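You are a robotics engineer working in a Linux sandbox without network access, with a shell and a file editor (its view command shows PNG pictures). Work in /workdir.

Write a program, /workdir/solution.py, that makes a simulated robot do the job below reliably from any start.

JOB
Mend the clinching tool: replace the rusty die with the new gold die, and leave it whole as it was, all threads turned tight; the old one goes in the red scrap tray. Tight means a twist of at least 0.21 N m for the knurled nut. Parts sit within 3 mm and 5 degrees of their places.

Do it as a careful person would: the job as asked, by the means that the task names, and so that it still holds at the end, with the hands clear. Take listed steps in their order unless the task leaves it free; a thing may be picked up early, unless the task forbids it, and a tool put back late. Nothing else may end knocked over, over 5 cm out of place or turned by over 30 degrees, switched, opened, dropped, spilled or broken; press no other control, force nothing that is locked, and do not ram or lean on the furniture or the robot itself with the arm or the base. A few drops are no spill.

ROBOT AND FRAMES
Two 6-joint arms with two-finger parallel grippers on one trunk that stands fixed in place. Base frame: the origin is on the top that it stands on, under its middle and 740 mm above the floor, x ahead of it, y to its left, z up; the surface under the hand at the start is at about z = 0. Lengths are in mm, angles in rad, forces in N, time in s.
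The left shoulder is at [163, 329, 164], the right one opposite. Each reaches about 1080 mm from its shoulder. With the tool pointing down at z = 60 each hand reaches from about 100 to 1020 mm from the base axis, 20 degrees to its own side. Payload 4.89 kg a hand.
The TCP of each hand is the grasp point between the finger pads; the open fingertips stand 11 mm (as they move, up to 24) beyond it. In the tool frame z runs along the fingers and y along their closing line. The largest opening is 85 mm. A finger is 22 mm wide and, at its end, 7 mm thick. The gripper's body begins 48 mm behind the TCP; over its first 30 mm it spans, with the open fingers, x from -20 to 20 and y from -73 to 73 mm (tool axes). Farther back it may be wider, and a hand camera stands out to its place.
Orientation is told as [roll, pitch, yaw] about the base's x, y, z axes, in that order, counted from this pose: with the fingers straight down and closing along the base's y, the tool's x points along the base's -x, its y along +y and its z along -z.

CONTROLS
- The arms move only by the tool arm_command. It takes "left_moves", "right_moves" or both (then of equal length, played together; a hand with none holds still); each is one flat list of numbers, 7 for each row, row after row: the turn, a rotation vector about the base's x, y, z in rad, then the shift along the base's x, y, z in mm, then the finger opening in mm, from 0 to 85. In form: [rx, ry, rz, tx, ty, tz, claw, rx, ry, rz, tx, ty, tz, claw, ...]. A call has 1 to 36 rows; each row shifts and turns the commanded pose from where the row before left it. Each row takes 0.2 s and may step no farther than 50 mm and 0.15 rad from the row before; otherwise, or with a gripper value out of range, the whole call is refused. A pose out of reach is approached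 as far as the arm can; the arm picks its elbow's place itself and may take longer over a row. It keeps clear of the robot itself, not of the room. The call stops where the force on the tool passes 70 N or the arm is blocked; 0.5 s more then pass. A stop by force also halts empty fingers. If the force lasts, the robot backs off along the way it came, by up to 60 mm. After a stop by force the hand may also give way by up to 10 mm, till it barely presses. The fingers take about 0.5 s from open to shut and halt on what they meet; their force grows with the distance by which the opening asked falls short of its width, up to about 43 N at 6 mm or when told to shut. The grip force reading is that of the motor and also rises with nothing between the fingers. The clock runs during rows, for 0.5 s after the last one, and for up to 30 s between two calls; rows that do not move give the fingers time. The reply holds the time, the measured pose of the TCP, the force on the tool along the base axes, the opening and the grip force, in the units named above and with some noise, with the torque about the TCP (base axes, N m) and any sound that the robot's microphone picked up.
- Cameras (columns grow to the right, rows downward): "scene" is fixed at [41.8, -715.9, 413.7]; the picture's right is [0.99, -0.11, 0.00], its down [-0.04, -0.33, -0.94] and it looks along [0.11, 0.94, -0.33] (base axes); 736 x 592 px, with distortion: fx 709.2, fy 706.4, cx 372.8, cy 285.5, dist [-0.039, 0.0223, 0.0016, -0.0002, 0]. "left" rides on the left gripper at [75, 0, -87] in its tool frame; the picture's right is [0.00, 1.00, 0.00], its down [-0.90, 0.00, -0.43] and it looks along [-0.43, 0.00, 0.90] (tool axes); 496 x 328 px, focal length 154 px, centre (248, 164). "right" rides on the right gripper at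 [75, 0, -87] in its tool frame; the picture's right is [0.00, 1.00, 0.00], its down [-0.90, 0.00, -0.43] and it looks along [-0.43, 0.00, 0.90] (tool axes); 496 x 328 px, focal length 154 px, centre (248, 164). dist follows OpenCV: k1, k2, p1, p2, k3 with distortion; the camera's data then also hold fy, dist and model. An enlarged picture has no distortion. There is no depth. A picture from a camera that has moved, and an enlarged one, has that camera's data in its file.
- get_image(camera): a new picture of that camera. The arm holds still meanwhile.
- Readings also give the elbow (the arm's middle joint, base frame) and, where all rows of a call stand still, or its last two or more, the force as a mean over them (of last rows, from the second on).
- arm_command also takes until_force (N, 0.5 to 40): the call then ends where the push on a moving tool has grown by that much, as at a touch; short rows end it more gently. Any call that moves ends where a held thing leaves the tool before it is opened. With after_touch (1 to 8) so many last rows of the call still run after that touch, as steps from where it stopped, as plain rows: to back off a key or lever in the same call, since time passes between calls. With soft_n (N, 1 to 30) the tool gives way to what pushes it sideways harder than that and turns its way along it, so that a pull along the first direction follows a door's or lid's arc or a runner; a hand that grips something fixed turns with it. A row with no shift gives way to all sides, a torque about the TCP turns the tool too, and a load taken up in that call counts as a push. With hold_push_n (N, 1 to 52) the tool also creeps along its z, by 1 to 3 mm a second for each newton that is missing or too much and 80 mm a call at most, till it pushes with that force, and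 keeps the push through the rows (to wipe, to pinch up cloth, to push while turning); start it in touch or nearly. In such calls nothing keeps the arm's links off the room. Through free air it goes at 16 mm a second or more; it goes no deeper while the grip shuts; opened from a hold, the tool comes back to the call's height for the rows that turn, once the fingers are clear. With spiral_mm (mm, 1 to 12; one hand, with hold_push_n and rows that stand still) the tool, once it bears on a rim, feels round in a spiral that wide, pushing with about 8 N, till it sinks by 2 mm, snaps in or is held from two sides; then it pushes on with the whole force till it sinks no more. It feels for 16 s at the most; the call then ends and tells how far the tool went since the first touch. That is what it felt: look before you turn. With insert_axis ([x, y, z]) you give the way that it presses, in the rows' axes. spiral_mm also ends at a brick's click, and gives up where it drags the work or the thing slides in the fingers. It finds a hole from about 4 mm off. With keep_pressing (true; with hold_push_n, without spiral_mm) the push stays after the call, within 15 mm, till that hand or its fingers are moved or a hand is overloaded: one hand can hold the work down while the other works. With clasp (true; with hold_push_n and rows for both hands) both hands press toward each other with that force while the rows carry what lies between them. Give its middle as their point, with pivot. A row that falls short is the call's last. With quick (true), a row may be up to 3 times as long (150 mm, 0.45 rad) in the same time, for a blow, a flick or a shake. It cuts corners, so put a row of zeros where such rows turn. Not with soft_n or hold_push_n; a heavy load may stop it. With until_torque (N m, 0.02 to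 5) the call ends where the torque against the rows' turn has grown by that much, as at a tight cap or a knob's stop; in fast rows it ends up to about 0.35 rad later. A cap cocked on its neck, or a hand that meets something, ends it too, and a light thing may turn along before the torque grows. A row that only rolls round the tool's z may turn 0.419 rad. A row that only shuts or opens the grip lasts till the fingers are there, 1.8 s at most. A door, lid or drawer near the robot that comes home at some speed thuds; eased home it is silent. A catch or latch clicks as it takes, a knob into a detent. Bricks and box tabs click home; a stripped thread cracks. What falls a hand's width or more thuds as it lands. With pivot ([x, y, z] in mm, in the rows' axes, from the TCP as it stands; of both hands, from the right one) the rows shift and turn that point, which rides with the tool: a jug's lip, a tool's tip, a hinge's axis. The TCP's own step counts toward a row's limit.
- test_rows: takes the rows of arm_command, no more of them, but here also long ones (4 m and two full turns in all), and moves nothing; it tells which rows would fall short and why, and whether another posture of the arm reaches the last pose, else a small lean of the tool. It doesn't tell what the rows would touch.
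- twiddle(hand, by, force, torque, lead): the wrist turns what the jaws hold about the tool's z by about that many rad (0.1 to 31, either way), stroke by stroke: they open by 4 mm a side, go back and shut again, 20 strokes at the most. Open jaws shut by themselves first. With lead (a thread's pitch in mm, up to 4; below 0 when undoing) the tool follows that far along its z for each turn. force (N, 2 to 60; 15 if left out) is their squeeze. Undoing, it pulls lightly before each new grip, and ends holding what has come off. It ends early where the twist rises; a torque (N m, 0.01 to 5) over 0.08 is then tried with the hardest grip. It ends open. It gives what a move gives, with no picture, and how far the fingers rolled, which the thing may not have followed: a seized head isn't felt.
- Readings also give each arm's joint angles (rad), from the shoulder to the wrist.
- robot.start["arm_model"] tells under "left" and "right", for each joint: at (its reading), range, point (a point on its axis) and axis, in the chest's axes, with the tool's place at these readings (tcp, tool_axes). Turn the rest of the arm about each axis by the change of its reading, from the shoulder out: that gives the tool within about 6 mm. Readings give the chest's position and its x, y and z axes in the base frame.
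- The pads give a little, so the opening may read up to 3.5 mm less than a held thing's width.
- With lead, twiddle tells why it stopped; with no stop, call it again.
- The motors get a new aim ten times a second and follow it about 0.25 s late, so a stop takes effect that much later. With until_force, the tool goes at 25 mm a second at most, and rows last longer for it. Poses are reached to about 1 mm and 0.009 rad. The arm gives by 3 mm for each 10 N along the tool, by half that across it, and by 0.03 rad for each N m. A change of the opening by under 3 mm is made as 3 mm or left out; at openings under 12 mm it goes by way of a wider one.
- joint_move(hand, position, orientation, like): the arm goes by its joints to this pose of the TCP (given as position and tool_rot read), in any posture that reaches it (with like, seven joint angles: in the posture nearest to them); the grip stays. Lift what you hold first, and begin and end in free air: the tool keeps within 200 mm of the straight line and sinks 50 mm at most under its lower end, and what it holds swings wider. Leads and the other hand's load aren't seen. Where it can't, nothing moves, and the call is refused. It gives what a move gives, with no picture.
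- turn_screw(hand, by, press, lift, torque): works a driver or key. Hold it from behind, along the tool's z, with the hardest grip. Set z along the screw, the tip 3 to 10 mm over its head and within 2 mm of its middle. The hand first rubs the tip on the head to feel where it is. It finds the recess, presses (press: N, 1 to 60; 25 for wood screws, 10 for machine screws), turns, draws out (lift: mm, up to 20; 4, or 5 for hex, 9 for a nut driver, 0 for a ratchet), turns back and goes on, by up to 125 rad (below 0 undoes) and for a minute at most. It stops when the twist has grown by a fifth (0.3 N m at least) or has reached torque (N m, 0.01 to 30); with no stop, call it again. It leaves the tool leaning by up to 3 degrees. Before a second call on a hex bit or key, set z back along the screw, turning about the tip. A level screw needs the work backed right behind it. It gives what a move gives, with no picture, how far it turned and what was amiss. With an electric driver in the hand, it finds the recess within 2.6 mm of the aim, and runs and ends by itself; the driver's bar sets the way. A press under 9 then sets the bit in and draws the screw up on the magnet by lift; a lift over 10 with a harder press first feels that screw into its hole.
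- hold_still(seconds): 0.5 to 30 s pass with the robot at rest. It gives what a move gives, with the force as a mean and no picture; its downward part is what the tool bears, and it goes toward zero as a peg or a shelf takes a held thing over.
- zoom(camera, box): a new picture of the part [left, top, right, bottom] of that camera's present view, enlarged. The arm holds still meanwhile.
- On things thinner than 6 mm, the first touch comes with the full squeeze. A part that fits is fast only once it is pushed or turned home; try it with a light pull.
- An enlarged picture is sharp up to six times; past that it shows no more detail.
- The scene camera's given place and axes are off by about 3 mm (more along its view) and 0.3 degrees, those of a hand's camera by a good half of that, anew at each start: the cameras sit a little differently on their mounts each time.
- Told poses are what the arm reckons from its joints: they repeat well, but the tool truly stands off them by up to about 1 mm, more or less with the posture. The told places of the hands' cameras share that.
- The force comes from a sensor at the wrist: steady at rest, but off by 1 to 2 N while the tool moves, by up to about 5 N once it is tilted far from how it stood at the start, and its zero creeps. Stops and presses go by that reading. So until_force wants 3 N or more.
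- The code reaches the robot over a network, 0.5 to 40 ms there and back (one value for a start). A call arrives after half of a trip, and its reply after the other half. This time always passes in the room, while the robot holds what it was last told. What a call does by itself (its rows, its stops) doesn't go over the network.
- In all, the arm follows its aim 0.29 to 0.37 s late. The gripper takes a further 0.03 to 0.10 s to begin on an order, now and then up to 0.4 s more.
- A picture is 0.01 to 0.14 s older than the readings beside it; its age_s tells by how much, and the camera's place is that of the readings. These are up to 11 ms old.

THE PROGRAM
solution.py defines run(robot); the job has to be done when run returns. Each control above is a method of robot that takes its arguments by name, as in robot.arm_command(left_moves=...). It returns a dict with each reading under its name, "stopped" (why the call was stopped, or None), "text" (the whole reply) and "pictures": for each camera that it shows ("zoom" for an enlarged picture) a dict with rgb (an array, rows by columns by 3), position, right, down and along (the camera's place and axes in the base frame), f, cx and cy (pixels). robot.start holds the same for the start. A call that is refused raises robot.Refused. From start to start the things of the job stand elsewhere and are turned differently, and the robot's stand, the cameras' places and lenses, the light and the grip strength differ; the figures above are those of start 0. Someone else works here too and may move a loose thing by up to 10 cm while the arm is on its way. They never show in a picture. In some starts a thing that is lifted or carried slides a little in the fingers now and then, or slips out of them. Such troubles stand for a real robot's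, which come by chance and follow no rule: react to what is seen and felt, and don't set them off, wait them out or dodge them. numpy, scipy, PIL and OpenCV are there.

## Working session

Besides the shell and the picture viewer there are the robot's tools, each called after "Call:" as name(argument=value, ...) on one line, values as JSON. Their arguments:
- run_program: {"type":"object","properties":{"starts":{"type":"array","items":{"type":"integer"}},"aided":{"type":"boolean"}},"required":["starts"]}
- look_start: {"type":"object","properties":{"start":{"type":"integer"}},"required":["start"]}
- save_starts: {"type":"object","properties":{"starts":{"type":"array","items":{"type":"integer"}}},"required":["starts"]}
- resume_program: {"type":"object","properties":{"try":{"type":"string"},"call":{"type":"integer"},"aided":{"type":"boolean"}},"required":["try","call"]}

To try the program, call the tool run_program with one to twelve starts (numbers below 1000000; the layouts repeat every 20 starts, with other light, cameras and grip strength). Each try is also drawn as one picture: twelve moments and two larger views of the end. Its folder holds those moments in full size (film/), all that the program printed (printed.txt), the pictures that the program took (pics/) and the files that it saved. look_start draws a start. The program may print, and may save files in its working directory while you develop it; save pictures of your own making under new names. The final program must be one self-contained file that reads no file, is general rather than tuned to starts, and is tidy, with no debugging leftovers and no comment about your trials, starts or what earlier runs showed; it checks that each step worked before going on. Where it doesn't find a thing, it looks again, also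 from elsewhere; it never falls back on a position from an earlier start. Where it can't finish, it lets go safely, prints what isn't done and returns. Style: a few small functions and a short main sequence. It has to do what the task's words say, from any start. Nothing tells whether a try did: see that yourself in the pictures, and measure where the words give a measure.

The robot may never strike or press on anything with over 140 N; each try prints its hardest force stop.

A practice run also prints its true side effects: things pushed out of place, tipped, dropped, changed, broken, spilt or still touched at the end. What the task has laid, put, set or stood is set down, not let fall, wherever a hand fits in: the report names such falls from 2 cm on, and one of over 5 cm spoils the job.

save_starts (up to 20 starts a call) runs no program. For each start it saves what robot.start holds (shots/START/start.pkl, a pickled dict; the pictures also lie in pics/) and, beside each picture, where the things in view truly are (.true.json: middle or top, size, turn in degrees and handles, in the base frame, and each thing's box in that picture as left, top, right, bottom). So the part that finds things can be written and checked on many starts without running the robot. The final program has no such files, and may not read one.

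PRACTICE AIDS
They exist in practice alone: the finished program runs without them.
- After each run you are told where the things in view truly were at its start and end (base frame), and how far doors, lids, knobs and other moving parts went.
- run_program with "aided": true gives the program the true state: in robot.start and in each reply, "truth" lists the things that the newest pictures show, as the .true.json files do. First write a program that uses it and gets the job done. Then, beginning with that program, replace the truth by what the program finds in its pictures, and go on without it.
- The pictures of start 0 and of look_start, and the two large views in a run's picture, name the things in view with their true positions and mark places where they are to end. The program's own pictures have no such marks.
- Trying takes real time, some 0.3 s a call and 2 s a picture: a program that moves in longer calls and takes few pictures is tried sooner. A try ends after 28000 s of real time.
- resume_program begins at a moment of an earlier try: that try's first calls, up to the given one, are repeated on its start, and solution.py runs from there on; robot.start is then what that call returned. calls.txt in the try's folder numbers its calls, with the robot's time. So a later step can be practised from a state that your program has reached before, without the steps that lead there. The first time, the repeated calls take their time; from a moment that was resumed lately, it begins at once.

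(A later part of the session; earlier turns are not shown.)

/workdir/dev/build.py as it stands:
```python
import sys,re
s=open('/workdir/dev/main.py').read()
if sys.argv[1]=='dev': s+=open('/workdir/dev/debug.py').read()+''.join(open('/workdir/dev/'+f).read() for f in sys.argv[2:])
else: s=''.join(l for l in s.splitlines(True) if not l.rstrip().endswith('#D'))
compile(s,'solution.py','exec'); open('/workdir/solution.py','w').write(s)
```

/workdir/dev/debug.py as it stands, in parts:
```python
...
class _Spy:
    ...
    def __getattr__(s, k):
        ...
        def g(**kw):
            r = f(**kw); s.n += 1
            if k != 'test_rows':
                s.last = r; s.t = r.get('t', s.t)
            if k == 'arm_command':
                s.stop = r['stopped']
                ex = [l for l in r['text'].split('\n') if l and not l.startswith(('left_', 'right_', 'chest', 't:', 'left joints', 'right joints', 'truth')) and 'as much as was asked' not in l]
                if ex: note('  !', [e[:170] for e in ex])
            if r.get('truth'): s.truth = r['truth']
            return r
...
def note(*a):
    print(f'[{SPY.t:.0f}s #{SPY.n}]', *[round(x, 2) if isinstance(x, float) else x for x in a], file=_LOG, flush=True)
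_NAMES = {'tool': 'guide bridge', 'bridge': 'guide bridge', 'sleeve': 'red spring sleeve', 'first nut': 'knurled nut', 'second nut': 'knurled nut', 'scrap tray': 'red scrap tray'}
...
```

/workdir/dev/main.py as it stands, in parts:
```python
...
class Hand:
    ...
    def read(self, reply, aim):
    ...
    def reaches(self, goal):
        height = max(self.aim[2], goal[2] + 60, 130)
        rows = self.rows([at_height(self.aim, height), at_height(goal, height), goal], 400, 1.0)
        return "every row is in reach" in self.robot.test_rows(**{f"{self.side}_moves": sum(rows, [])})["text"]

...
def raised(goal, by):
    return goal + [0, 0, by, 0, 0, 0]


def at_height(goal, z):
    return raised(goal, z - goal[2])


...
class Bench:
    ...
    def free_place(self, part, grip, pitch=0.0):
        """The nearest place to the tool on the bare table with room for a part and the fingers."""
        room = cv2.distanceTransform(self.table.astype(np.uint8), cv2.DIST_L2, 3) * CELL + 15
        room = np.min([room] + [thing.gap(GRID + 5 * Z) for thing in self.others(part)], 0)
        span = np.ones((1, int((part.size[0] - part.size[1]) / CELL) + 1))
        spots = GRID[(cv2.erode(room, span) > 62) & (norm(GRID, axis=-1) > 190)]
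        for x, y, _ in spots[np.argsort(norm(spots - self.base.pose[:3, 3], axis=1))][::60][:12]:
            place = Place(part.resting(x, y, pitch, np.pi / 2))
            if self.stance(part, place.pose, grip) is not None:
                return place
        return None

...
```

View /workdir/runs/014_start25/film.png

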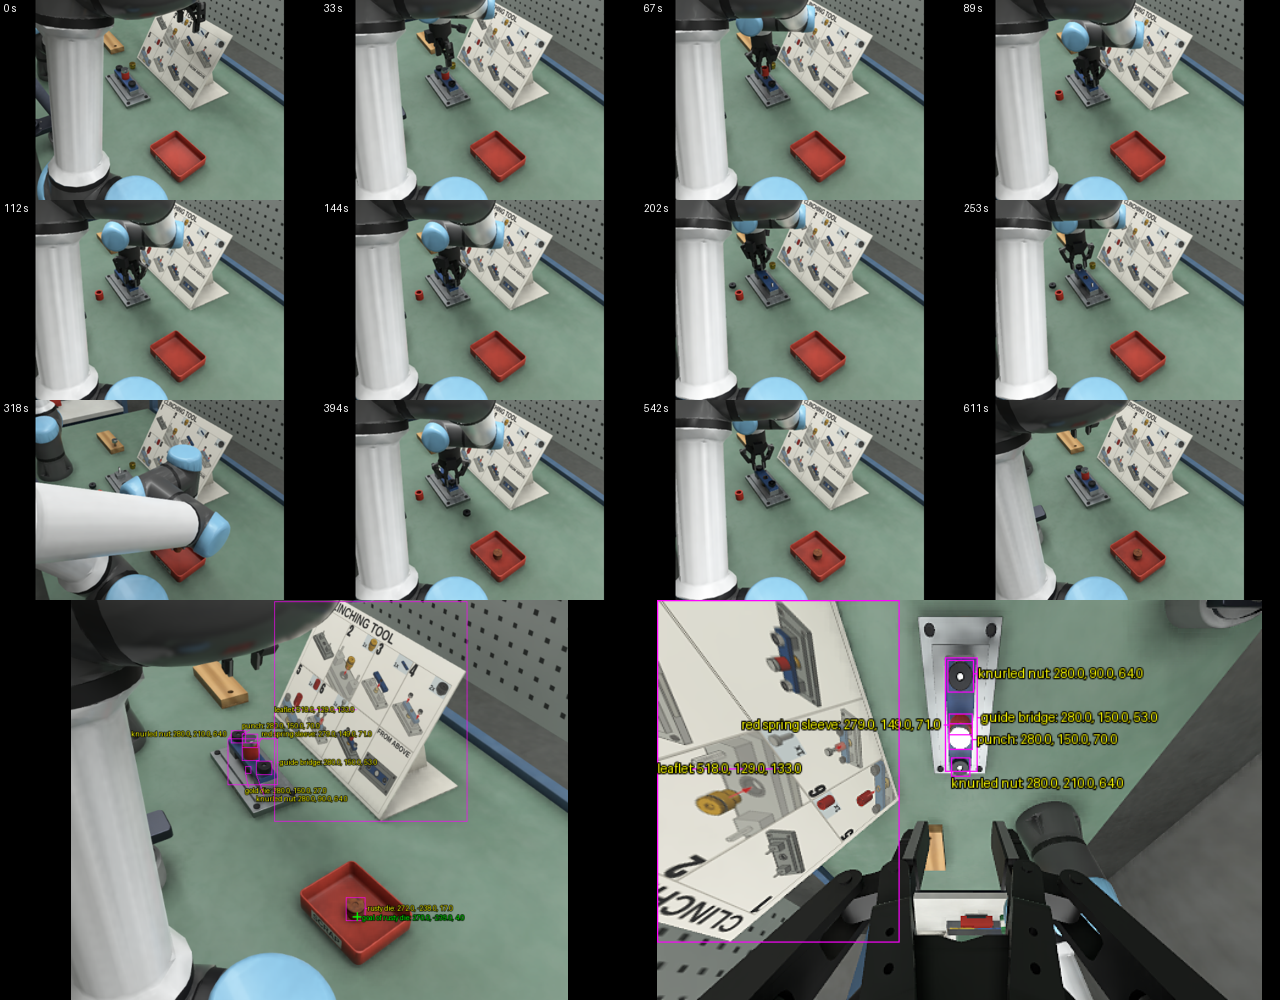

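```bash
cd /workdir && for s in 22 30 33; do echo == $s; grep -E "TROUBLE|twists|seated|!|examine|felt|blobs|confirm|camera|spot" runs/014_start$s/log.txt | sed 's/np.float64//g' | cut -c1-220; done
```

```text
== 22
[22s #6] spot tool [282.  48.   0.] yaw 88.8  r 0.86  ([280.0, 50.0], 44.0, -90.0, 0)
[22s #6] spot leaflet [391.   56.2   0. ] yaw 2.3 tilt 27 r 0.85  ([483.0, 50.0], 0.0, -87.0, 0)
[22s #6] spot parts block [363. 441.   0.] yaw 88.8  r 0.72 
[22s #6] spot fit parts block [361.6 430.3   0. ] yaw 89.5  r 0.66 
[22s #6] spot scrap tray [ 417. -342.    0.] yaw 126.1  r 0.73 
[22s #6] spot fit scrap tray [ 422.6 -346.2    0. ] yaw 126.8  r 0.63 
[22s #6] blobs gold die [(array([179., 104.]), 48)]
[37s #10] camera [ 0.54  0.71 -4.01]
[54s #22] confirm parts block [361.6 429.9   0. ] yaw 89.5  r 0.65 d [ 0.03 -0.47  0.  ] rot [0. 0. 0.] ([360.0, 430.0], 0.0, -90.0, 0)
[319s #188] confirm scrap tray [ 419.  -339.5    0. ] yaw 126.8  r 0.50 d [-3.57  6.67  0.  ] rot [0. 0. 0.] ([418.0, -339.0], 0.0, -53.0, 0)
[450s #275]   ! ['stopped in row 13 (right hand): the torque grew by the amount asked; the commanded pose is now the measured one']
[450s #275] seated at [280.3 -10.1  84.3] yaw -0.74  w 27.2 F [-0.1  0.  -0.1] T -0.27 STOP
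[456s #281] twists [(0.44), (0.51)]
[543s #331]   ! ['stopped in row 13 (right hand): the torque grew by the amount asked; the commanded pose is now the measured one']
[543s #331] seated at [280.7 109.5  84.7] yaw -0.60  w 27.2 F [ 0.9 -2.2  0.9] T -0.16 STOP
[550s #338] twists [(0.29), (0.37), (0.41)]
== 30
[8s #1]   ! ['head pan, tilt: [-0.192, 1.121]']
[10s #2]   ! ['head pan, tilt: [-0.192, 1.121]']
[17s #3]   ! ['head pan, tilt: [-0.192, 1.121]']
[20s #5]   ! ['head pan, tilt: [-0.192, 1.121]']
[20s #6] spot tool [180. 102.   0.] yaw 91.7  r 0.90  ([180.0, 100.0], 44.0, -90.0, 0)
[20s #6] spot leaflet [277.  122.2   0. ] yaw 2.3 tilt 27 r 0.87  ([375.0, 109.0], 0.0, -88.0, 0)
[20s #6] spot parts block [261. 492.   0.] yaw 91.7  r 0.78 
[20s #6] spot fit parts block [259.6 481.5   0. ] yaw 90.0  r 0.68 
[20s #6] spot scrap tray [ 225. -234.    0.] yaw 100.3  r 0.74 
[20s #6] spot fit scrap tray [ 219.3 -243.     0. ] yaw 98.9  r 0.59 
[20s #6] blobs gold die [(array([ 14., 280.]), 61)]
[29s #7]   ! ['head pan, tilt: [-0.192, 1.121]']
[36s #9]   ! ['head pan, tilt: [-0.192, 1.121]']
[36s #10] camera [-0.8  -0.56  0.03]
[41s #13]   ! ['head pan, tilt: [-0.192, 1.121]']
[42s #15]   ! ['head pan, tilt: [-0.192, 1.121]']
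[44s #16]   ! ['head pan, tilt: [-0.192, 1.121]']
[45s #17]   ! ['head pan, tilt: [-0.192, 1.121]']
[48s #18]   ! ['head pan, tilt: [-0.192, 1.121]']
[53s #21]   ! ['head pan, tilt: [-0.192, 1.121]']
[53s #22] confirm parts block [259.4 480.5   0. ] yaw 90.0  r 0.63 d [-0.21 -1.01  0.  ] rot [0. 0. 0.] ([260.0, 480.0], 0.0, -90.0, 0)
[54s #24]   ! ['head pan, tilt: [-0.192, 1.121]']
[56s #25]   ! ['head pan, tilt: [-0.192, 1.121]']
[58s #26]   ! ['head pan, tilt: [-0.192, 1.121]']
[59s #27]   ! ['head pan, tilt: [-0.192, 1.121]']
[64s #31]   ! ['head pan, tilt: [-0.192, 1.121]']
[65s #33]   ! ['head pan, tilt: [-0.192, 1.121]']
[67s #34]   ! ['head pan, tilt: [-0.192, 1.121]']
[68s #35]   ! ['head pan, tilt: [-0.192, 1.121]']
[69s #36]   ! ['head pan, tilt: [-0.192, 1.121]']
[72s #39]   ! ['head pan, tilt: [-0.192, 1.121]']
[74s #41]   ! ['head pan, tilt: [-0.192, 1.121]']
[75s #42]   ! ['head pan, tilt: [-0.192, 1.121]']
[76s #43]   ! ['head pan, tilt: [-0.192, 1.121]']
[77s #44]   ! ['head pan, tilt: [-0.192, 1.121]']
[81s #46]   ! ['head pan, tilt: [-0.192, 1.121]']
[82s #47]   ! ['head pan, tilt: [-0.192, 1.121]']
[84s #48]   ! ['head pan, tilt: [-0.192, 1.121]']
[86s #49]   ! ['head pan, tilt: [-0.192, 1.121]']
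[87s #50]   ! ['head pan, tilt: [-0.192, 1.121]']
[88s #51]   ! ['head pan, tilt: [-0.192, 1.121]']
[91s #52]   ! ['head pan, tilt: [-0.192, 1.121]']
[93s #53]   ! ['head pan, tilt: [-0.192, 1.121]']
[94s #54]   ! ['head pan, tilt: [-0.192, 1.121]']
[97s #55]   ! ['head pan, tilt: [-0.192, 1.121]']
[98s #56]   ! ['head pan, tilt: [-0.192, 1.121]']
[102s #57]   ! ['head pan, tilt: [-0.192, 1.121]']
[103s #58]   ! ['head pan, tilt: [-0.192, 1.121]']
[104s #59]   ! ['head pan, tilt: [-0.192, 1.121]']
[108s #60]   ! ['head pan, tilt: [-0.192, 1.121]']
[109s #61]   ! ['head pan, tilt: [-0.192, 1.121]']
[110s #62]   ! ['head pan, tilt: [-0.192, 1.121]']
[113s #63]   ! ['head pan, tilt: [-0.192, 1.121]']
[115s #64]   ! ['head pan, tilt: [-0.192, 1.121]']
[116s #65]   ! ['head pan, tilt: [-0.192, 1.121]']
[119s #66]   ! ['head pan, tilt: [-0.192, 1.121]']
[120s #67]   ! ['head pan, tilt: [-0.192, 1.121]']
[124s #68]   ! ['head pan, tilt: [-0.192, 1.121]']
[125s #69]   ! ['head pan, tilt: [-0.192, 1.121]']
[126s #70]   ! ['head pan, tilt: [-0.192, 1.121]']
[130s #71]   ! ['head pan, tilt: [-0.192, 1.121]']
[130s #72]   ! ['head pan, tilt: [-0.192, 1.121]']
[132s #73]   ! ['head pan, tilt: [-0.192, 1.121]']
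[135s #74]   ! ['head pan, tilt: [-0.192, 1.121]']
[136s #75]   ! ['head pan, tilt: [-0.192, 1.121]']
[138s #76]   ! ['head pan, tilt: [-0.192, 1.121]']
[141s #77]   ! ['head pan, tilt: [-0.192, 1.121]']
[142s #78]   ! ['head pan, tilt: [-0.192, 1.121]']
[143s #79]   ! ['head pan, tilt: [-0.192, 1.121]']
[146s #80]   ! ['head pan, tilt: [-0.192, 1.121]']
[148s #81]   ! ['head pan, tilt: [-0.192, 1.121]']
[149s #82]   ! ['head pan, tilt: [-0.192, 1.121]']
[152s #83]   ! ['head pan, tilt: [-0.192, 1.121]']
[153s #84]   ! ['head pan, tilt: [-0.192, 1.121]']
[154s #85]   ! ['head pan, tilt: [-0.192, 1.121]']
[158s #86]   ! ['head pan, tilt: [-0.192, 1.121]']
[159s #87]   ! ['head pan, tilt: [-0.192, 1.121]']
[161s #88]   ! ['head pan, tilt: [-0.192, 1.121]']
[162s #89]   ! ['head pan, tilt: [-0.192, 1.121]']
[163s #90]   ! ['head pan, tilt: [-0.192, 1.121]']
[168s #93]   ! ['head pan, tilt: [-0.192, 1.121]']
[169s #95]   ! ['head pan, tilt: [-0.192, 1.121]']
[171s #96]   ! ['head pan, tilt: [-0.192, 1.121]']
[172s #97]   ! ['head pan, tilt: [-0.192, 1.121]']
[174s #98]   ! ['head pan, tilt: [-0.192, 1.121]']
[176s #101]   ! ['head pan, tilt: [-0.192, 1.121]']
[178s #103]   ! ['head pan, tilt: [-0.192, 1.121]']
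[179s #104]   ! ['head pan, tilt: [-0.192, 1.121]']
[180s #105]   ! ['head pan, tilt: [-0.192, 1.121]']
[181s #106]   ! ['head pan, tilt: [-0.192, 1.121]']
[185s #108]   ! ['head pan, tilt: [-0.192, 1.121]']
[187s #109]   ! ['head pan, tilt: [-0.192, 1.121]']
[187s #110]   ! ['head pan, tilt: [-0.192, 1.121]']
[190s #111]   ! ['head pan, tilt: [-0.192, 1.121]']
[190s #112]   ! ['head pan, tilt: [-0.192, 1.121]']
[192s #113]   ! ['head pan, tilt: [-0.192, 1.121]']
[195s #114]   ! ['head pan, tilt: [-0.192, 1.121]']
[196s #115]   ! ['head pan, tilt: [-0.192, 1.121]']
[198s #116]   ! ['head pan, tilt: [-0.192, 1.121]']
[201s #117]   ! ['head pan, tilt: [-0.192, 1.121]']
[202s #118]   ! ['head pan, tilt: [-0.192, 1.121]']
[205s #119]   ! ['head pan, tilt: [-0.192, 1.121]']
[207s #120]   ! ['head pan, tilt: [-0.192, 1.121]']
[208s #121]   ! ['head pan, tilt: [-0.192, 1.121]']
[212s #122]   ! ['head pan, tilt: [-0.192, 1.121]']
[212s #123]   ! ['head pan, tilt: [-0.192, 1.121]']
[213s #124]   ! ['head pan, tilt: [-0.192, 1.121]']
[217s #125]   ! ['head pan, tilt: [-0.192, 1.121]']
[218s #126]   ! ['head pan, tilt: [-0.192, 1.121]']
[219s #127]   ! ['head pan, tilt: [-0.192, 1.121]']
[223s #128]   ! ['head pan, tilt: [-0.192, 1.121]']
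[224s #129]   ! ['head pan, tilt: [-0.192, 1.121]']
[227s #130]   ! ['head pan, tilt: [-0.192, 1.121]']
[229s #131]   ! ['head pan, tilt: [-0.192, 1.121]']
[230s #132]   ! ['head pan, tilt: [-0.192, 1.121]']
[233s #133]   ! ['head pan, tilt: [-0.192, 1.121]']
[234s #134]   ! ['head pan, tilt: [-0.192, 1.121]']
[238s #135]   ! ['head pan, tilt: [-0.192, 1.121]']
[239s #136]   ! ['head pan, tilt: [-0.192, 1.121]']
[240s #137]   ! ['head pan, tilt: [-0.192, 1.121]']
[244s #138]   ! ['head pan, tilt: [-0.192, 1.121]']
[245s #139]   ! ['head pan, tilt: [-0.192, 1.121]']
[246s #140]   ! ['head pan, tilt: [-0.192, 1.121]']
[249s #141]   ! ['head pan, tilt: [-0.192, 1.121]']
[251s #142]   ! ['head pan, tilt: [-0.192, 1.121]']
[252s #143]   ! ['head pan, tilt: [-0.192, 1.121]']
[255s #144]   ! ['head pan, tilt: [-0.192, 1.121]']
[256s #145]   ! ['head pan, tilt: [-0.192, 1.121]']
[260s #146]   ! ['head pan, tilt: [-0.192, 1.121]']
[262s #147]   ! ['head pan, tilt: [-0.192, 1.121]']
[263s #148]   ! ['head pan, tilt: [-0.192, 1.121]']
[264s #149]   ! ['head pan, tilt: [-0.192, 1.121]']
[265s #150]   ! ['head pan, tilt: [-0.192, 1.121]']
[270s #153]   ! ['head pan, tilt: [-0.192, 1.121]']
[271s #155]   ! ['head pan, tilt: [-0.192, 1.121]']
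[273s #156]   ! ['head pan, tilt: [-0.192, 1.121]']
[275s #157]   ! ['head pan, tilt: [-0.192, 1.121]']
[276s #158]   ! ['head pan, tilt: [-0.192, 1.121]']
[279s #161]   ! ['head pan, tilt: [-0.192, 1.121]']
[280s #163]   ! ['head pan, tilt: [-0.192, 1.121]']
[282s #164]   ! ['head pan, tilt: [-0.192, 1.121]']
[283s #165]   ! ['head pan, tilt: [-0.192, 1.121]']
[284s #166]   ! ['head pan, tilt: [-0.192, 1.121]']
[288s #192]   ! ['head pan, tilt: [-0.192, 1.121]']
[289s #194]   ! ['head pan, tilt: [-0.192, 1.121]']
[290s #195]   ! ['head pan, tilt: [-0.192, 1.121]']
[292s #196]   ! ['head pan, tilt: [-0.192, 1.121]']
[294s #197]   ! ['head pan, tilt: [-0.192, 1.121]']
[301s #222]   ! ['head pan, tilt: [-0.192, 1.121]']
[302s #224]   ! ['head pan, tilt: [-0.192, 1.121]']
[303s #225]   ! ['head pan, tilt: [-0.192, 1.121]']
[304s #226]   ! ['head pan, tilt: [-0.192, 1.121]']
[306s #227]   ! ['head pan, tilt: [-0.192, 1.121]']
[312s #231]   ! ['head pan, tilt: [-0.192, 1.121]']
[313s #233]   ! ['head pan, tilt: [-0.192, 1.121]']
[314s #234]   ! ['head pan, tilt: [-0.192, 1.121]']
[316s #235]   ! ['head pan, tilt: [-0.192, 1.121]']
[318s #236]   ! ['head pan, tilt: [-0.192, 1.121]']
[323s #239]   ! ['head pan, tilt: [-0.192, 1.121]']
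[323s #240] confirm scrap tray [ 217.4 -243.7    0. ] yaw 98.9  r 0.50 d [-1.91 -0.61  0.  ] rot [0. 0. 0.] ([218.0, -243.0], 0.0, -80.0, 0)
[324s #242]   ! ['head pan, tilt: [-0.192, 1.121]']
[327s #243]   ! ["right hand out of reach, approached as far as the arm can: row 10 (row 10: the arm would meet the robot's body; short by 4.0 mm and 0.0 rad)", 'head pan, tilt: [-0.192, 1.121]']
[328s #244]   ! ['head pan, tilt: [-0.192, 1.121]']
[328s #244] TROUBLE the rusty die did not go into its place
[330s #247]   ! ['head pan, tilt: [-0.192, 1.121]']
[330s #248] confirm scrap tray [ 217.7 -243.7    0. ] yaw 98.9  r 0.50 d [ 0.24 -0.01  0.  ] rot [0. 0. 0.] ([218.0, -243.0], 0.0, -80.0, 0)
[331s #250]   ! ['head pan, tilt: [-0.192, 1.121]']
[334s #251]   ! ["right hand out of reach, approached as far as the arm can: row 10 (row 10: the arm would meet the robot's body; short by 3.0 mm and 0.0 rad)", 'head pan, tilt: [-0.192, 1.121]']
[335s #252]   ! ['head pan, tilt: [-0.192, 1.121]']
[336s #253]   ! ['head pan, tilt: [-0.192, 1.121]']
[344s #257]   ! ['head pan, tilt: [-0.192, 1.121]']
[345s #259]   ! ['head pan, tilt: [-0.192, 1.121]']
[346s #260]   ! ['head pan, tilt: [-0.192, 1.121]']
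[347s #261]   ! ['head pan, tilt: [-0.192, 1.121]']
[349s #262]   ! ['head pan, tilt: [-0.192, 1.121]']
[353s #265]   ! ['head pan, tilt: [-0.192, 1.121]']
[354s #267]   ! ['head pan, tilt: [-0.192, 1.121]']
[356s #268]   ! ['head pan, tilt: [-0.192, 1.121]']
[356s #269]   ! ['head pan, tilt: [-0.192, 1.121]']
[358s #270]   ! ['head pan, tilt: [-0.192, 1.121]']
[364s #274]   ! ['head pan, tilt: [-0.192, 1.121]']
[365s #276]   ! ['head pan, tilt: [-0.192, 1.121]']
[366s #277]   ! ['head pan, tilt: [-0.192, 1.121]']
[368s #278]   ! ['head pan, tilt: [-0.192, 1.121]']
[369s #279]   ! ['head pan, tilt: [-0.192, 1.121]']
[376s #282]   ! ['head pan, tilt: [-0.192, 1.121]']
[377s #284]   ! ['head pan, tilt: [-0.192, 1.121]']
[379s #285]   ! ['head pan, tilt: [-0.192, 1.121]']
[380s #286]   ! ['head pan, tilt: [-0.192, 1.121]']
[382s #287]   ! ['head pan, tilt: [-0.192, 1.121]']
[385s #291]   ! ['head pan, tilt: [-0.192, 1.121]']
[386s #293]   ! ['head pan, tilt: [-0.192, 1.121]']
[388s #294]   ! ['head pan, tilt: [-0.192, 1.121]']
[389s #295]   ! ['head pan, tilt: [-0.192, 1.121]']
[390s #296]   ! ['head pan, tilt: [-0.192, 1.121]']
[393s #299]   ! ['head pan, tilt: [-0.192, 1.121]']
[394s #301]   ! ['head pan, tilt: [-0.192, 1.121]']
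[396s #302]   ! ['head pan, tilt: [-0.192, 1.121]']
[397s #303]   ! ['head pan, tilt: [-0.192, 1.121]']
[398s #304]   ! ['head pan, tilt: [-0.192, 1.121]']
[400s #306]   ! ['head pan, tilt: [-0.192, 1.121]']
[402s #307]   ! ['head pan, tilt: [-0.192, 1.121]']
[403s #308]   ! ['head pan, tilt: [-0.192, 1.121]']
[405s #309]   ! ['head pan, tilt: [-0.192, 1.121]']
[406s #310]   ! ['head pan, tilt: [-0.192, 1.121]']
[409s #311]   ! ['head pan, tilt: [-0.192, 1.121]']
[410s #312]   ! ['head pan, tilt: [-0.192, 1.121]']
[414s #313]   ! ['head pan, tilt: [-0.192, 1.121]']
[415s #314]   ! ['head pan, tilt: [-0.192, 1.121]']
[419s #315]   ! ['head pan, tilt: [-0.192, 1.121]']
[420s #316]   ! ['head pan, tilt: [-0.192, 1.121]']
[423s #317]   ! ['head pan, tilt: [-0.192, 1.121]']
[424s #318]   ! ['head pan, tilt: [-0.192, 1.121]']
[428s #319]   ! ['head pan, tilt: [-0.192, 1.121]']
[429s #320]   ! ['head pan, tilt: [-0.192, 1.121]']
[433s #321]   ! ['head pan, tilt: [-0.192, 1.121]']
[434s #322]   ! ['head pan, tilt: [-0.192, 1.121]']
[437s #323]   ! ['head pan, tilt: [-0.192, 1.121]']
[438s #324]   ! ['head pan, tilt: [-0.192, 1.121]']
[442s #325]   ! ['head pan, tilt: [-0.192, 1.121]']
[443s #326]   ! ['head pan, tilt: [-0.192, 1.121]']
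[446s #327]   ! ['head pan, tilt: [-0.192, 1.121]']
[447s #328]   ! ['head pan, tilt: [-0.192, 1.121]']
[450s #329]   ! ['head pan, tilt: [-0.192, 1.121]']
[451s #330]   ! ['head pan, tilt: [-0.192, 1.121]']
[455s #331]   ! ['head pan, tilt: [-0.192, 1.121]']
[456s #332]   ! ['head pan, tilt: [-0.192, 1.121]']
[459s #333]   ! ['head pan, tilt: [-0.192, 1.121]']
[460s #334]   ! ['head pan, tilt: [-0.192, 1.121]']
[463s #335]   ! ['head pan, tilt: [-0.192, 1.121]', 'stopped in row 13 (right hand): the torque grew by the amount asked; the commanded pose is now the measured one']
[463s #335] seated at [179.3  40.2  84.5] yaw -0.50  w 26.8 F [-0.2  0.3 -0.2] T -0.06 STOP
[464s #336]   ! ['head pan, tilt: [-0.192, 1.121]']
[466s #337]   ! ['head pan, tilt: [-0.192, 1.121]']
[467s #338]   ! ['head pan, tilt: [-0.192, 1.121]']
[468s #339]   ! ['head pan, tilt: [-0.192, 1.121]']
[469s #340]   ! ['head pan, tilt: [-0.192, 1.121]']
[470s #341]   ! ['head pan, tilt: [-0.192, 1.121]']
[470s #342]   ! ['head pan, tilt: [-0.192, 1.121]']
[471s #343]   ! ['head pan, tilt: [-0.192, 1.121]']
[472s #344]   ! ['head pan, tilt: [-0.192, 1.121]']
[473s #345]   ! ['head pan, tilt: [-0.192, 1.121]']
[474s #346]   ! ['head pan, tilt: [-0.192, 1.121]']
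[474s #347]   ! ['head pan, tilt: [-0.192, 1.121]']
[474s #347] twists [(0.13), (0.16), (0.08), (0.11), (0.25), (0.15), (0.34), (0.41)]
[476s #348]   ! ['head pan, tilt: [-0.192, 1.121]']
[477s #349]   ! ['head pan, tilt: [-0.192, 1.121]']
[481s #353]   ! ['head pan, tilt: [-0.192, 1.121]']
[482s #355]   ! ['head pan, tilt: [-0.192, 1.121]']
[484s #356]   ! ['head pan, tilt: [-0.192, 1.121]']
[485s #357]   ! ['head pan, tilt: [-0.192, 1.121]']
[486s #358]   ! ['head pan, tilt: [-0.192, 1.121]']
[489s #361]   ! ['head pan, tilt: [-0.192, 1.121]']
[490s #363]   ! ['head pan, tilt: [-0.192, 1.121]']
[492s #364]   ! ['head pan, tilt: [-0.192, 1.121]']
[493s #365]   ! ['head pan, tilt: [-0.192, 1.121]']
[494s #366]   ! ['head pan, tilt: [-0.192, 1.121]']
[496s #368]   ! ['head pan, tilt: [-0.192, 1.121]']
[498s #369]   ! ['head pan, tilt: [-0.192, 1.121]']
[499s #370]   ! ['head pan, tilt: [-0.192, 1.121]']
[500s #371]   ! ['head pan, tilt: [-0.192, 1.121]']
[502s #372]   ! ['head pan, tilt: [-0.192, 1.121]']
[505s #373]   ! ['head pan, tilt: [-0.192, 1.121]']
[506s #374]   ! ['head pan, tilt: [-0.192, 1.121]']
[509s #375]   ! ['head pan, tilt: [-0.192, 1.121]']
[510s #376]   ! ['head pan, tilt: [-0.192, 1.121]']
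[511s #377]   ! ['head pan, tilt: [-0.192, 1.121]']
[515s #378]   ! ['head pan, tilt: [-0.192, 1.121]']
[516s #379]   ! ['head pan, tilt: [-0.192, 1.121]']
[519s #380]   ! ['head pan, tilt: [-0.192, 1.121]']
[520s #381]   ! ['head pan, tilt: [-0.192, 1.121]']
[524s #382]   ! ['head pan, tilt: [-0.192, 1.121]']
[525s #383]   ! ['head pan, tilt: [-0.192, 1.121]']
[528s #384]   ! ['head pan, tilt: [-0.192, 1.121]']
[529s #385]   ! ['head pan, tilt: [-0.192, 1.121]']
[533s #386]   ! ['head pan, tilt: [-0.192, 1.121]']
[534s #387]   ! ['head pan, tilt: [-0.192, 1.121]']
[537s #388]   ! ['head pan, tilt: [-0.192, 1.121]']
[538s #389]   ! ['head pan, tilt: [-0.192, 1.121]']
[542s #390]   ! ['head pan, tilt: [-0.192, 1.121]']
[543s #391]   ! ['head pan, tilt: [-0.192, 1.121]']
[546s #392]   ! ['head pan, tilt: [-0.192, 1.121]']
[547s #393]   ! ['head pan, tilt: [-0.192, 1.121]']
[550s #394]   ! ['head pan, tilt: [-0.192, 1.121]']
[552s #395]   ! ['head pan, tilt: [-0.192, 1.121]']
[555s #396]   ! ['head pan, tilt: [-0.192, 1.121]']
[556s #397]   ! ['head pan, tilt: [-0.192, 1.121]']
[559s #398]   ! ['head pan, tilt: [-0.192, 1.121]', 'stopped in row 13 (right hand): the torque grew by the amount asked; the commanded pose is now the measured one']
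[559s #398] seated at [179.3 160.3  84.3] yaw -0.40  w 26.8 F [-1.8  1.7  0.8] T -0.08 STOP
[560s #399]   ! ['head pan, tilt: [-0.192, 1.121]']
[561s #400]   ! ['head pan, tilt: [-0.192, 1.121]']
[562s #401]   ! ['head pan, tilt: [-0.192, 1.121]']
[563s #402]   ! ['head pan, tilt: [-0.192, 1.121]']
[564s #403]   ! ['head pan, tilt: [-0.192, 1.121]']
[565s #404]   ! ['head pan, tilt: [-0.192, 1.121]']
[566s #405]   ! ['head pan, tilt: [-0.192, 1.121]']
[567s #406]   ! ['head pan, tilt: [-0.192, 1.121]']
[567s #407]   ! ['head pan, tilt: [-0.192, 1.121]']
[568s #408]   ! ['head pan, tilt: [-0.192, 1.121]']
[569s #409]   ! ['head pan, tilt: [-0.192, 1.121]']
[570s #410]   ! ['head pan, tilt: [-0.192, 1.121]']
[571s #411]   ! ['head pan, tilt: [-0.192, 1.121]']
[571s #411] twists [(0.09), (0.11), (0.15), (0.21), (0.24), (0.22), (0.35), (0.35), (0.46)]
[572s #412]   ! ['head pan, tilt: [-0.192, 1.121]']
[573s #413]   ! ['head pan, tilt: [-0.192, 1.121]']
[576s #417]   ! ['head pan, tilt: [-0.192, 1.121]']
[577s #419]   ! ['head pan, tilt: [-0.192, 1.121]']
[579s #420]   ! ['head pan, tilt: [-0.192, 1.121]']
[581s #421]   ! ['head pan, tilt: [-0.192, 1.121]']
[582s #422]   ! ['head pan, tilt: [-0.192, 1.121]']
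[585s #425]   ! ['head pan, tilt: [-0.192, 1.121]']
[586s #427]   ! ['head pan, tilt: [-0.192, 1.121]']
[587s #428]   ! ['head pan, tilt: [-0.192, 1.121]']
[588s #429]   ! ['head pan, tilt: [-0.192, 1.121]']
[590s #430]   ! ['head pan, tilt: [-0.192, 1.121]']
[595s #434]   ! ['head pan, tilt: [-0.192, 1.121]']
[596s #436]   ! ['head pan, tilt: [-0.192, 1.121]']
[597s #437]   ! ['head pan, tilt: [-0.192, 1.121]']
[598s #438]   ! ['head pan, tilt: [-0.192, 1.121]']
[600s #439]   ! ['head pan, tilt: [-0.192, 1.121]']
[605s #442]   ! ['head pan, tilt: [-0.192, 1.121]']
[606s #444]   ! ['head pan, tilt: [-0.192, 1.121]']
[609s #445]   ! ['head pan, tilt: [-0.192, 1.121]']
[617s #446]   ! ['the right tool went since the first touch: [1.3, -0.4, 0.4]', 'head pan, tilt: [-0.192, 1.121]', 'stopped in row 1 (right hand): it sank and bears again, or is held from two sides; the commanded pose is
[617s #446] felt at [181.  100.2 109.7] yaw 1.58 off [ 0.6 -0.6  0.7] w 27.9 F [-0.9 -0.1  0.9] T -0.01 STOP
[618s #447]   ! ['head pan, tilt: [-0.192, 1.121]']
[619s #448]   ! ['head pan, tilt: [-0.192, 1.121]']
[621s #450]   ! ['head pan, tilt: [-0.192, 1.121]']
[622s #451]   ! ['head pan, tilt: [-0.192, 1.121]']
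== 33
[22s #6] spot tool [183.   3.   0.] yaw 91.7  r 0.89  ([180.0, 0.0], 44.0, -90.0, 0)
[22s #6] spot leaflet [361.5  52.6   0. ] yaw 12.6 tilt 27 r 0.86  ([457.0, 64.0], 0.0, -77.0, 0)
[22s #6] spot parts block [264. 387.   0.] yaw 88.8  r 0.80 
[22s #6] spot fit parts block [262.8 380.2   0. ] yaw 90.0  r 0.67 
[22s #6] spot scrap tray [ 273. -318.    0.] yaw 25.8  r 0.70 
[22s #6] spot fit scrap tray [ 284.7 -314.4    0. ] yaw 116.1  r 0.65 
[22s #6] blobs gold die [(array([205., 146.]), 48)]
[38s #10] camera [-3.11 -1.93  3.2 ]
[55s #22] confirm parts block [260.4 379.4   0. ] yaw 90.0  r 0.67 d [-2.34 -0.8   0.  ] rot [0. 0. 0.] ([260.0, 380.0], 0.0, -90.0, 0)
[324s #200] confirm scrap tray [ 282.7 -322.3    0. ] yaw 116.1  r 0.54 d [-1.96 -7.85  0.  ] rot [0. 0. 0.] ([283.0, -321.0], 0.0, -64.0, 0)
[456s #287]   ! ['stopped in row 13 (right hand): the torque grew by the amount asked; the commanded pose is now the measured one']
[456s #287] seated at [180.7 -60.5  84.2] yaw -0.64  w 27.2 F [ 1.3 -1.8  1.2] T -0.16 STOP
[465s #296] twists [(0.3), (0.26), (0.41), (0.44)]
[552s #346]   ! ['stopped in row 13 (right hand): the torque grew by the amount asked; the commanded pose is now the measured one']
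[552s #346] seated at [180.2  59.7  84.3] yaw -0.63  w 27.2 F [-0.7 -0.9  2.5] T -0.13 STOP
[562s #356] twists [(0.23), (0.26), (0.33), (0.37), (0.31), (0.45)]
```

```bash
cd /workdir && sed -i "s/'left joints', 'right joints', 'truth'/'left joints', 'right joints', 'truth', 'head pan'/" dev/debug.py && grep -v "\['head pan" runs/014_start30/log.txt | sed -n '/take off the bridge/,/put on the bridge/p;/put in the punch/,$p' | cut -c1-220
```

```text
[284s #167] ===== take off the bridge
[288s #192] pick bridge lean 0 at [179.68 100.2   91.5    0.    -0.     1.57]
[288s #193] measure bridge [179.6 100.5  44. ] yaw 90.0  r 0.66 d [-0.09  0.15  0.  ] rot [ 0.  0. -0.] ([180.0, 100.0], 44.0, -90.0, 0)
[292s #196] gripped at [179.3 100.   69.3] yaw 1.57 off [-0.3 -0.5 -0.2] w 36.0 F [-1.8 -2.6  8.2] T 0.05 
[294s #197] lifted at [179.4 100.2 108.8] yaw 1.57  w 36.0 F [-0.4  0.1 -5.1] T -0.02 
[301s #223] kept bridge [ 372.1 -258.9   12.5] yaw 90.0  r 0.61 d [-0.54  0.49 -0.  ] rot [0. 0. 0.] ([373.0, -259.0], 11.0, -90.0, 0)
[301s #223] slid bridge [ 372.2 -258.    10.7] yaw 90.0  r 0.64 d [ 0.36  0.42 -1.77] rot [-0.  0. -0.] ([373.0, -259.0], 11.0, -90.0, 0)
[303s #225] lowered at [ 372.5 -257.6   26.7] yaw 1.57 off [0.  0.3 1.4] w 36.0 F [ 0.4  0.3 -3.6] T -0.02 STOP
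[306s #228] measure bridge [ 372.4 -257.2    0. ] yaw 90.1  r 0.65 d [0.35 0.8  0.  ] rot [0. 0. 0.] ([373.0, -258.0], 0.0, -90.0, 0)
[306s #228] ===== scrap the rusty die
[312s #231] pick rusty die lean 0 at [179.71 100.6   75.47   0.    -0.     1.57]
[312s #232] measure rusty die [179.6 100.4  14. ] yaw 90.1  r 0.54 d [-0.12  0.05  0.  ] rot [0. 0. 0.] ([180.0, 100.0], 14.0, -90.0, 0)
[316s #235] gripped at [179.9 100.1  48.3] yaw 1.57 off [ 0.3 -0.3  0.3] w 27.9 F [-0.3  0.4  0.7] T 0.0 
[318s #236] lifted at [179.6 100.3  68.2] yaw 1.57  w 27.9 F [ 0.3  0.  -1.4] T -0.01 
[323s #240] confirm scrap tray [ 217.4 -243.7    0. ] yaw 98.9  r 0.50 d [-1.91 -0.61  0.  ] rot [0. 0. 0.] ([218.0, -243.0], 0.0, -80.0, 0)
[323s #241] kept rusty die [ 218.5 -242.9   47.1] yaw 69.1  r 0.48 d [-0.33  0.58 -0.  ] rot [0. 0. 0.] ([219.0, -244.0], 47.0, -111.0, 0)
[323s #241] slid rusty die [ 218.9 -242.    46.7] yaw 69.1 tilt 2 r 0.49 d [ 0.66  0.61 -0.41] rot [ 0.   -0.03  0.  ] ([219.0, -244.0], 47.0, -111.0, 0)
[327s #243]   ! ["right hand out of reach, approached as far as the arm can: row 10 (row 10: the arm would meet the robot's body; short by 4.0 mm and 0.0 rad)", 'head pan, tilt: [-0.192, 1.121]']
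[327s #243] lowered at [ 218.3 -244.1   41. ] yaw 1.21 off [ 0.3 -0.3  2.7] w 27.9 F [ 0.4  0.4 -0.8] T 0.01 
[328s #244] TROUBLE the rusty die did not go into its place
[330s #248] confirm scrap tray [ 217.7 -243.7    0. ] yaw 98.9  r 0.50 d [ 0.24 -0.01  0.  ] rot [0. 0. 0.] ([218.0, -243.0], 0.0, -80.0, 0)
[330s #249] kept rusty die [ 217.7 -243.4   47.2] yaw 69.1  r 0.48 d [0.15 0.1  0.  ] rot [0. 0. 0.] ([218.0, -244.0], 47.0, -111.0, 0)
[330s #249] slid rusty die [ 218.1 -242.5   46.6] yaw 69.1 tilt 1 r 0.50 d [ 1.16  0.1  -0.56] rot [-0.   -0.02 -0.  ] ([218.0, -244.0], 47.0, -111.0, 0)
[334s #251]   ! ["right hand out of reach, approached as far as the arm can: row 10 (row 10: the arm would meet the robot's body; short by 3.0 mm and 0.0 rad)", 'head pan, tilt: [-0.192, 1.121]']
[334s #251] lowered at [ 218.2 -244.    40.8] yaw 1.20 off [-0.1 -0.   2.5] w 27.9 F [-0.1  0.7 -0.2] T 0.0 
[336s #254] measure rusty die [ 217.7 -243.8    4. ] yaw 98.9  r 0.53 d [ 0.03 -0.14  0.  ] rot [0. 0. 0.] ([218.0, -244.0], 4.0, -111.0, 0)
[336s #254] ===== seat the gold die
[344s #257] pick gold die lean 0 at [ 13.59 280.24  61.8   -0.     0.     1.57]
[344s #258] measure gold die [ 14.9 276.    0. ] yaw 0.0  r 0.59 d [ 1.17 -4.02  0.  ] rot [0. 0. 0.] ([15.0, 276.0], 0.0, -108.0, 0)
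[347s #261] gripped at [ 14.6 276.3  34.6] yaw 1.57 off [-0.3  0.3  0.6] w 27.9 F [-0.5 -0.3  0.8] T -0.02 
[349s #262] lifted at [ 14.6 276.   46.9] yaw 1.57  w 27.9 F [ 0.1  0.2 -1.4] T -0.02 
[353s #266] kept gold die [179.7 101.1  34.2] yaw 90.1  r 0.62 d [-0.02  0.13  0.  ] rot [0. 0. 0.] ([180.0, 101.0], 34.0, -108.0, 0)
[353s #266] slid gold die [179.6 100.2  35.4] yaw 90.1  r 0.64 d [-0.87  0.2   1.17] rot [ 0.  0. -0.] ([180.0, 101.0], 34.0, -108.0, 0)
[356s #268] lowered at [179.7 100.4  48.4] yaw 1.57 off [-0.1 -0.2 -0.2] w 27.9 F [0.4 0.2 1. ] T 0.01 STOP
[358s #271] measure gold die [179.1 100.7  14. ] yaw 90.1  r 0.59 d [-0.57  0.4   0.  ] rot [0. 0. 0.] ([180.0, 100.0], 14.0, -108.0, 0)
[358s #271] ===== put on the bridge
[590s #431] ===== put in the punch
[595s #434] pick punch lean 0 at [259.6  404.85  95.88  -0.     0.     1.57]
[595s #435] measure punch [260.1 405.2   5. ] yaw 90.0  r 0.58 d [-0.04  0.5   0.  ] rot [0. 0. 0.] ([260.0, 405.0], 5.0, -90.0, 0)
[598s #438] gripped at [260.2 405.7  71.5] yaw 1.57 off [ 0.1  0.5 -0.5] w 27.9 F [ 0.1 -0.2  1.3] T 0.0 
[600s #439] lifted at [259.9 405.2 104. ] yaw 1.57  w 27.9 F [-0.1  0.2 -1.3] T -0.02 
[605s #443] kept punch [178.9 101.1  97.8] yaw 89.9  r 0.59 d [-0.04  0.71 -0.  ] rot [0. 0. 0.] ([180.0, 101.0], 97.0, -90.0, 1)
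[605s #443] slid punch [178.9 101.1  97.7] yaw 89.9  r 0.59 d [-0.08  0.69 -0.07] rot [-0.  0.  0.] ([180.0, 101.0], 97.0, -90.0, 1)
[609s #445] lowered at [179.6 101.  120.3] yaw 1.57 off [-0.8  0.2 11.3] w 27.9 F [-0.3 -1.  -0.8] T -0.01 STOP
[617s #446]   ! ['the right tool went since the first touch: [1.3, -0.4, 0.4]', 'head pan, tilt: [-0.192, 1.121]', 'stopped in row 1 (right hand): it sank and bears again, or is held from two sides; the commanded pose is
[617s #446] felt at [181.  100.2 109.7] yaw 1.58 off [ 0.6 -0.6  0.7] w 27.9 F [-0.9 -0.1  0.9] T -0.01 STOP
[619s #449] measure punch [179.5 100.   42.5] yaw 90.1  r 0.60 d [-0.19 -0.28  0.  ] rot [0. 0. 0.] ([180.0, 100.0], 43.0, -89.0, 0)
[622s #451] END
```

View /workdir/runs/014_start30/film.png

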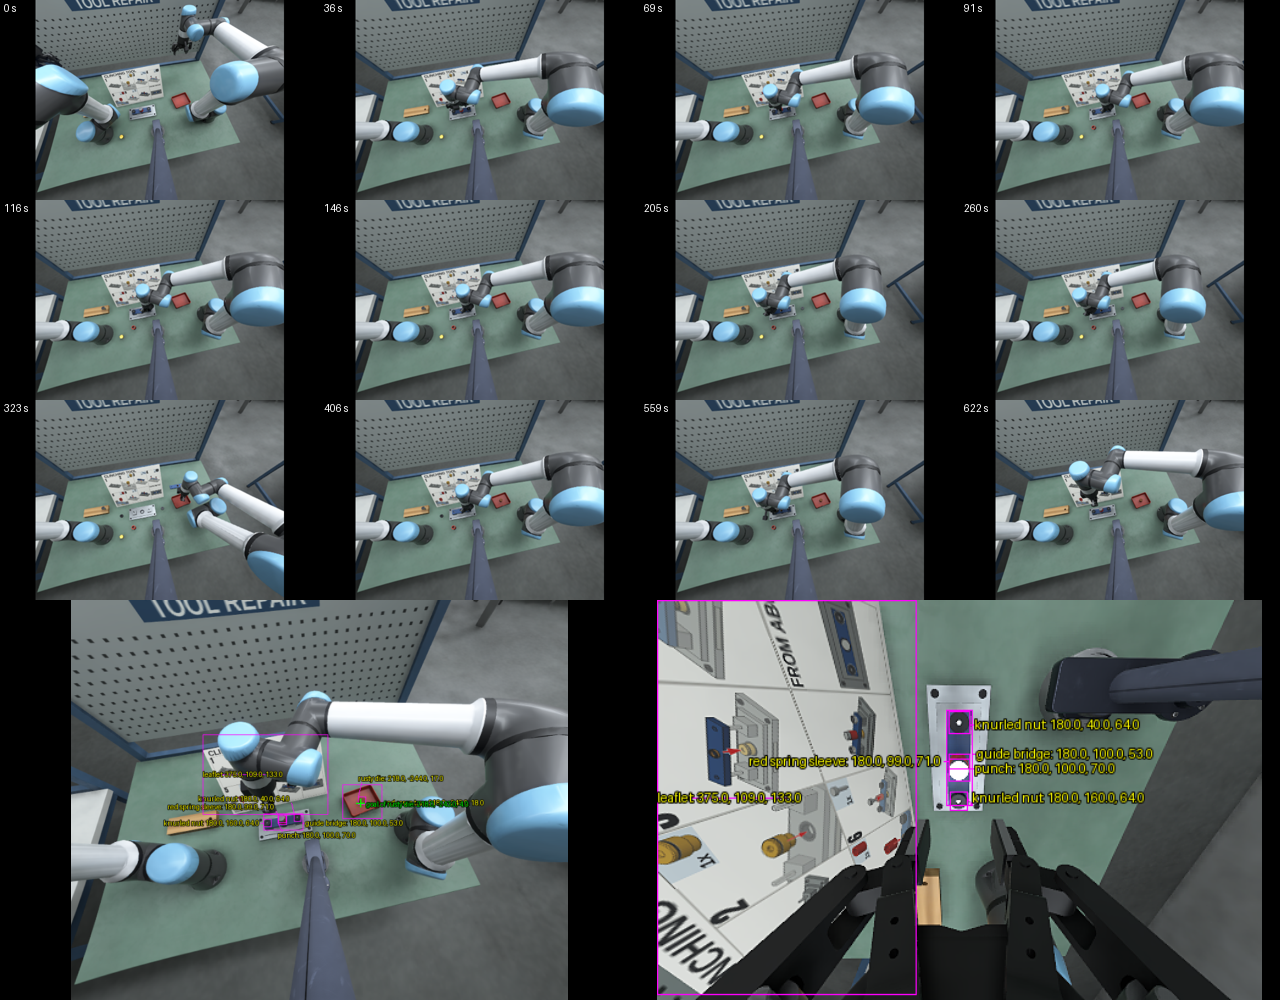

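```bash
cd /workdir && python3 - <<'E'
s=open('dev/main.py').read()
s=s.replace("at_height(goal, height), goal], 400, 1.0)","at_height(goal, height), raised(goal, -12)], 400, 1.0)")
s=s.replace("[::60][:12]:","[::60][:30]:")
open('dev/main.py','w').write(s)
s=open('dev/debug.py').read()
s=s.replace("*[round(x, 2) if isinstance(x, float) else x for x in a]","*[round(x, 2) if isinstance(x, float) else str(x).replace('np.float64','') for x in a]")
open('dev/debug.py','w').write(s)
E
python3 dev/build.py dev
```

```text
(no output)
```

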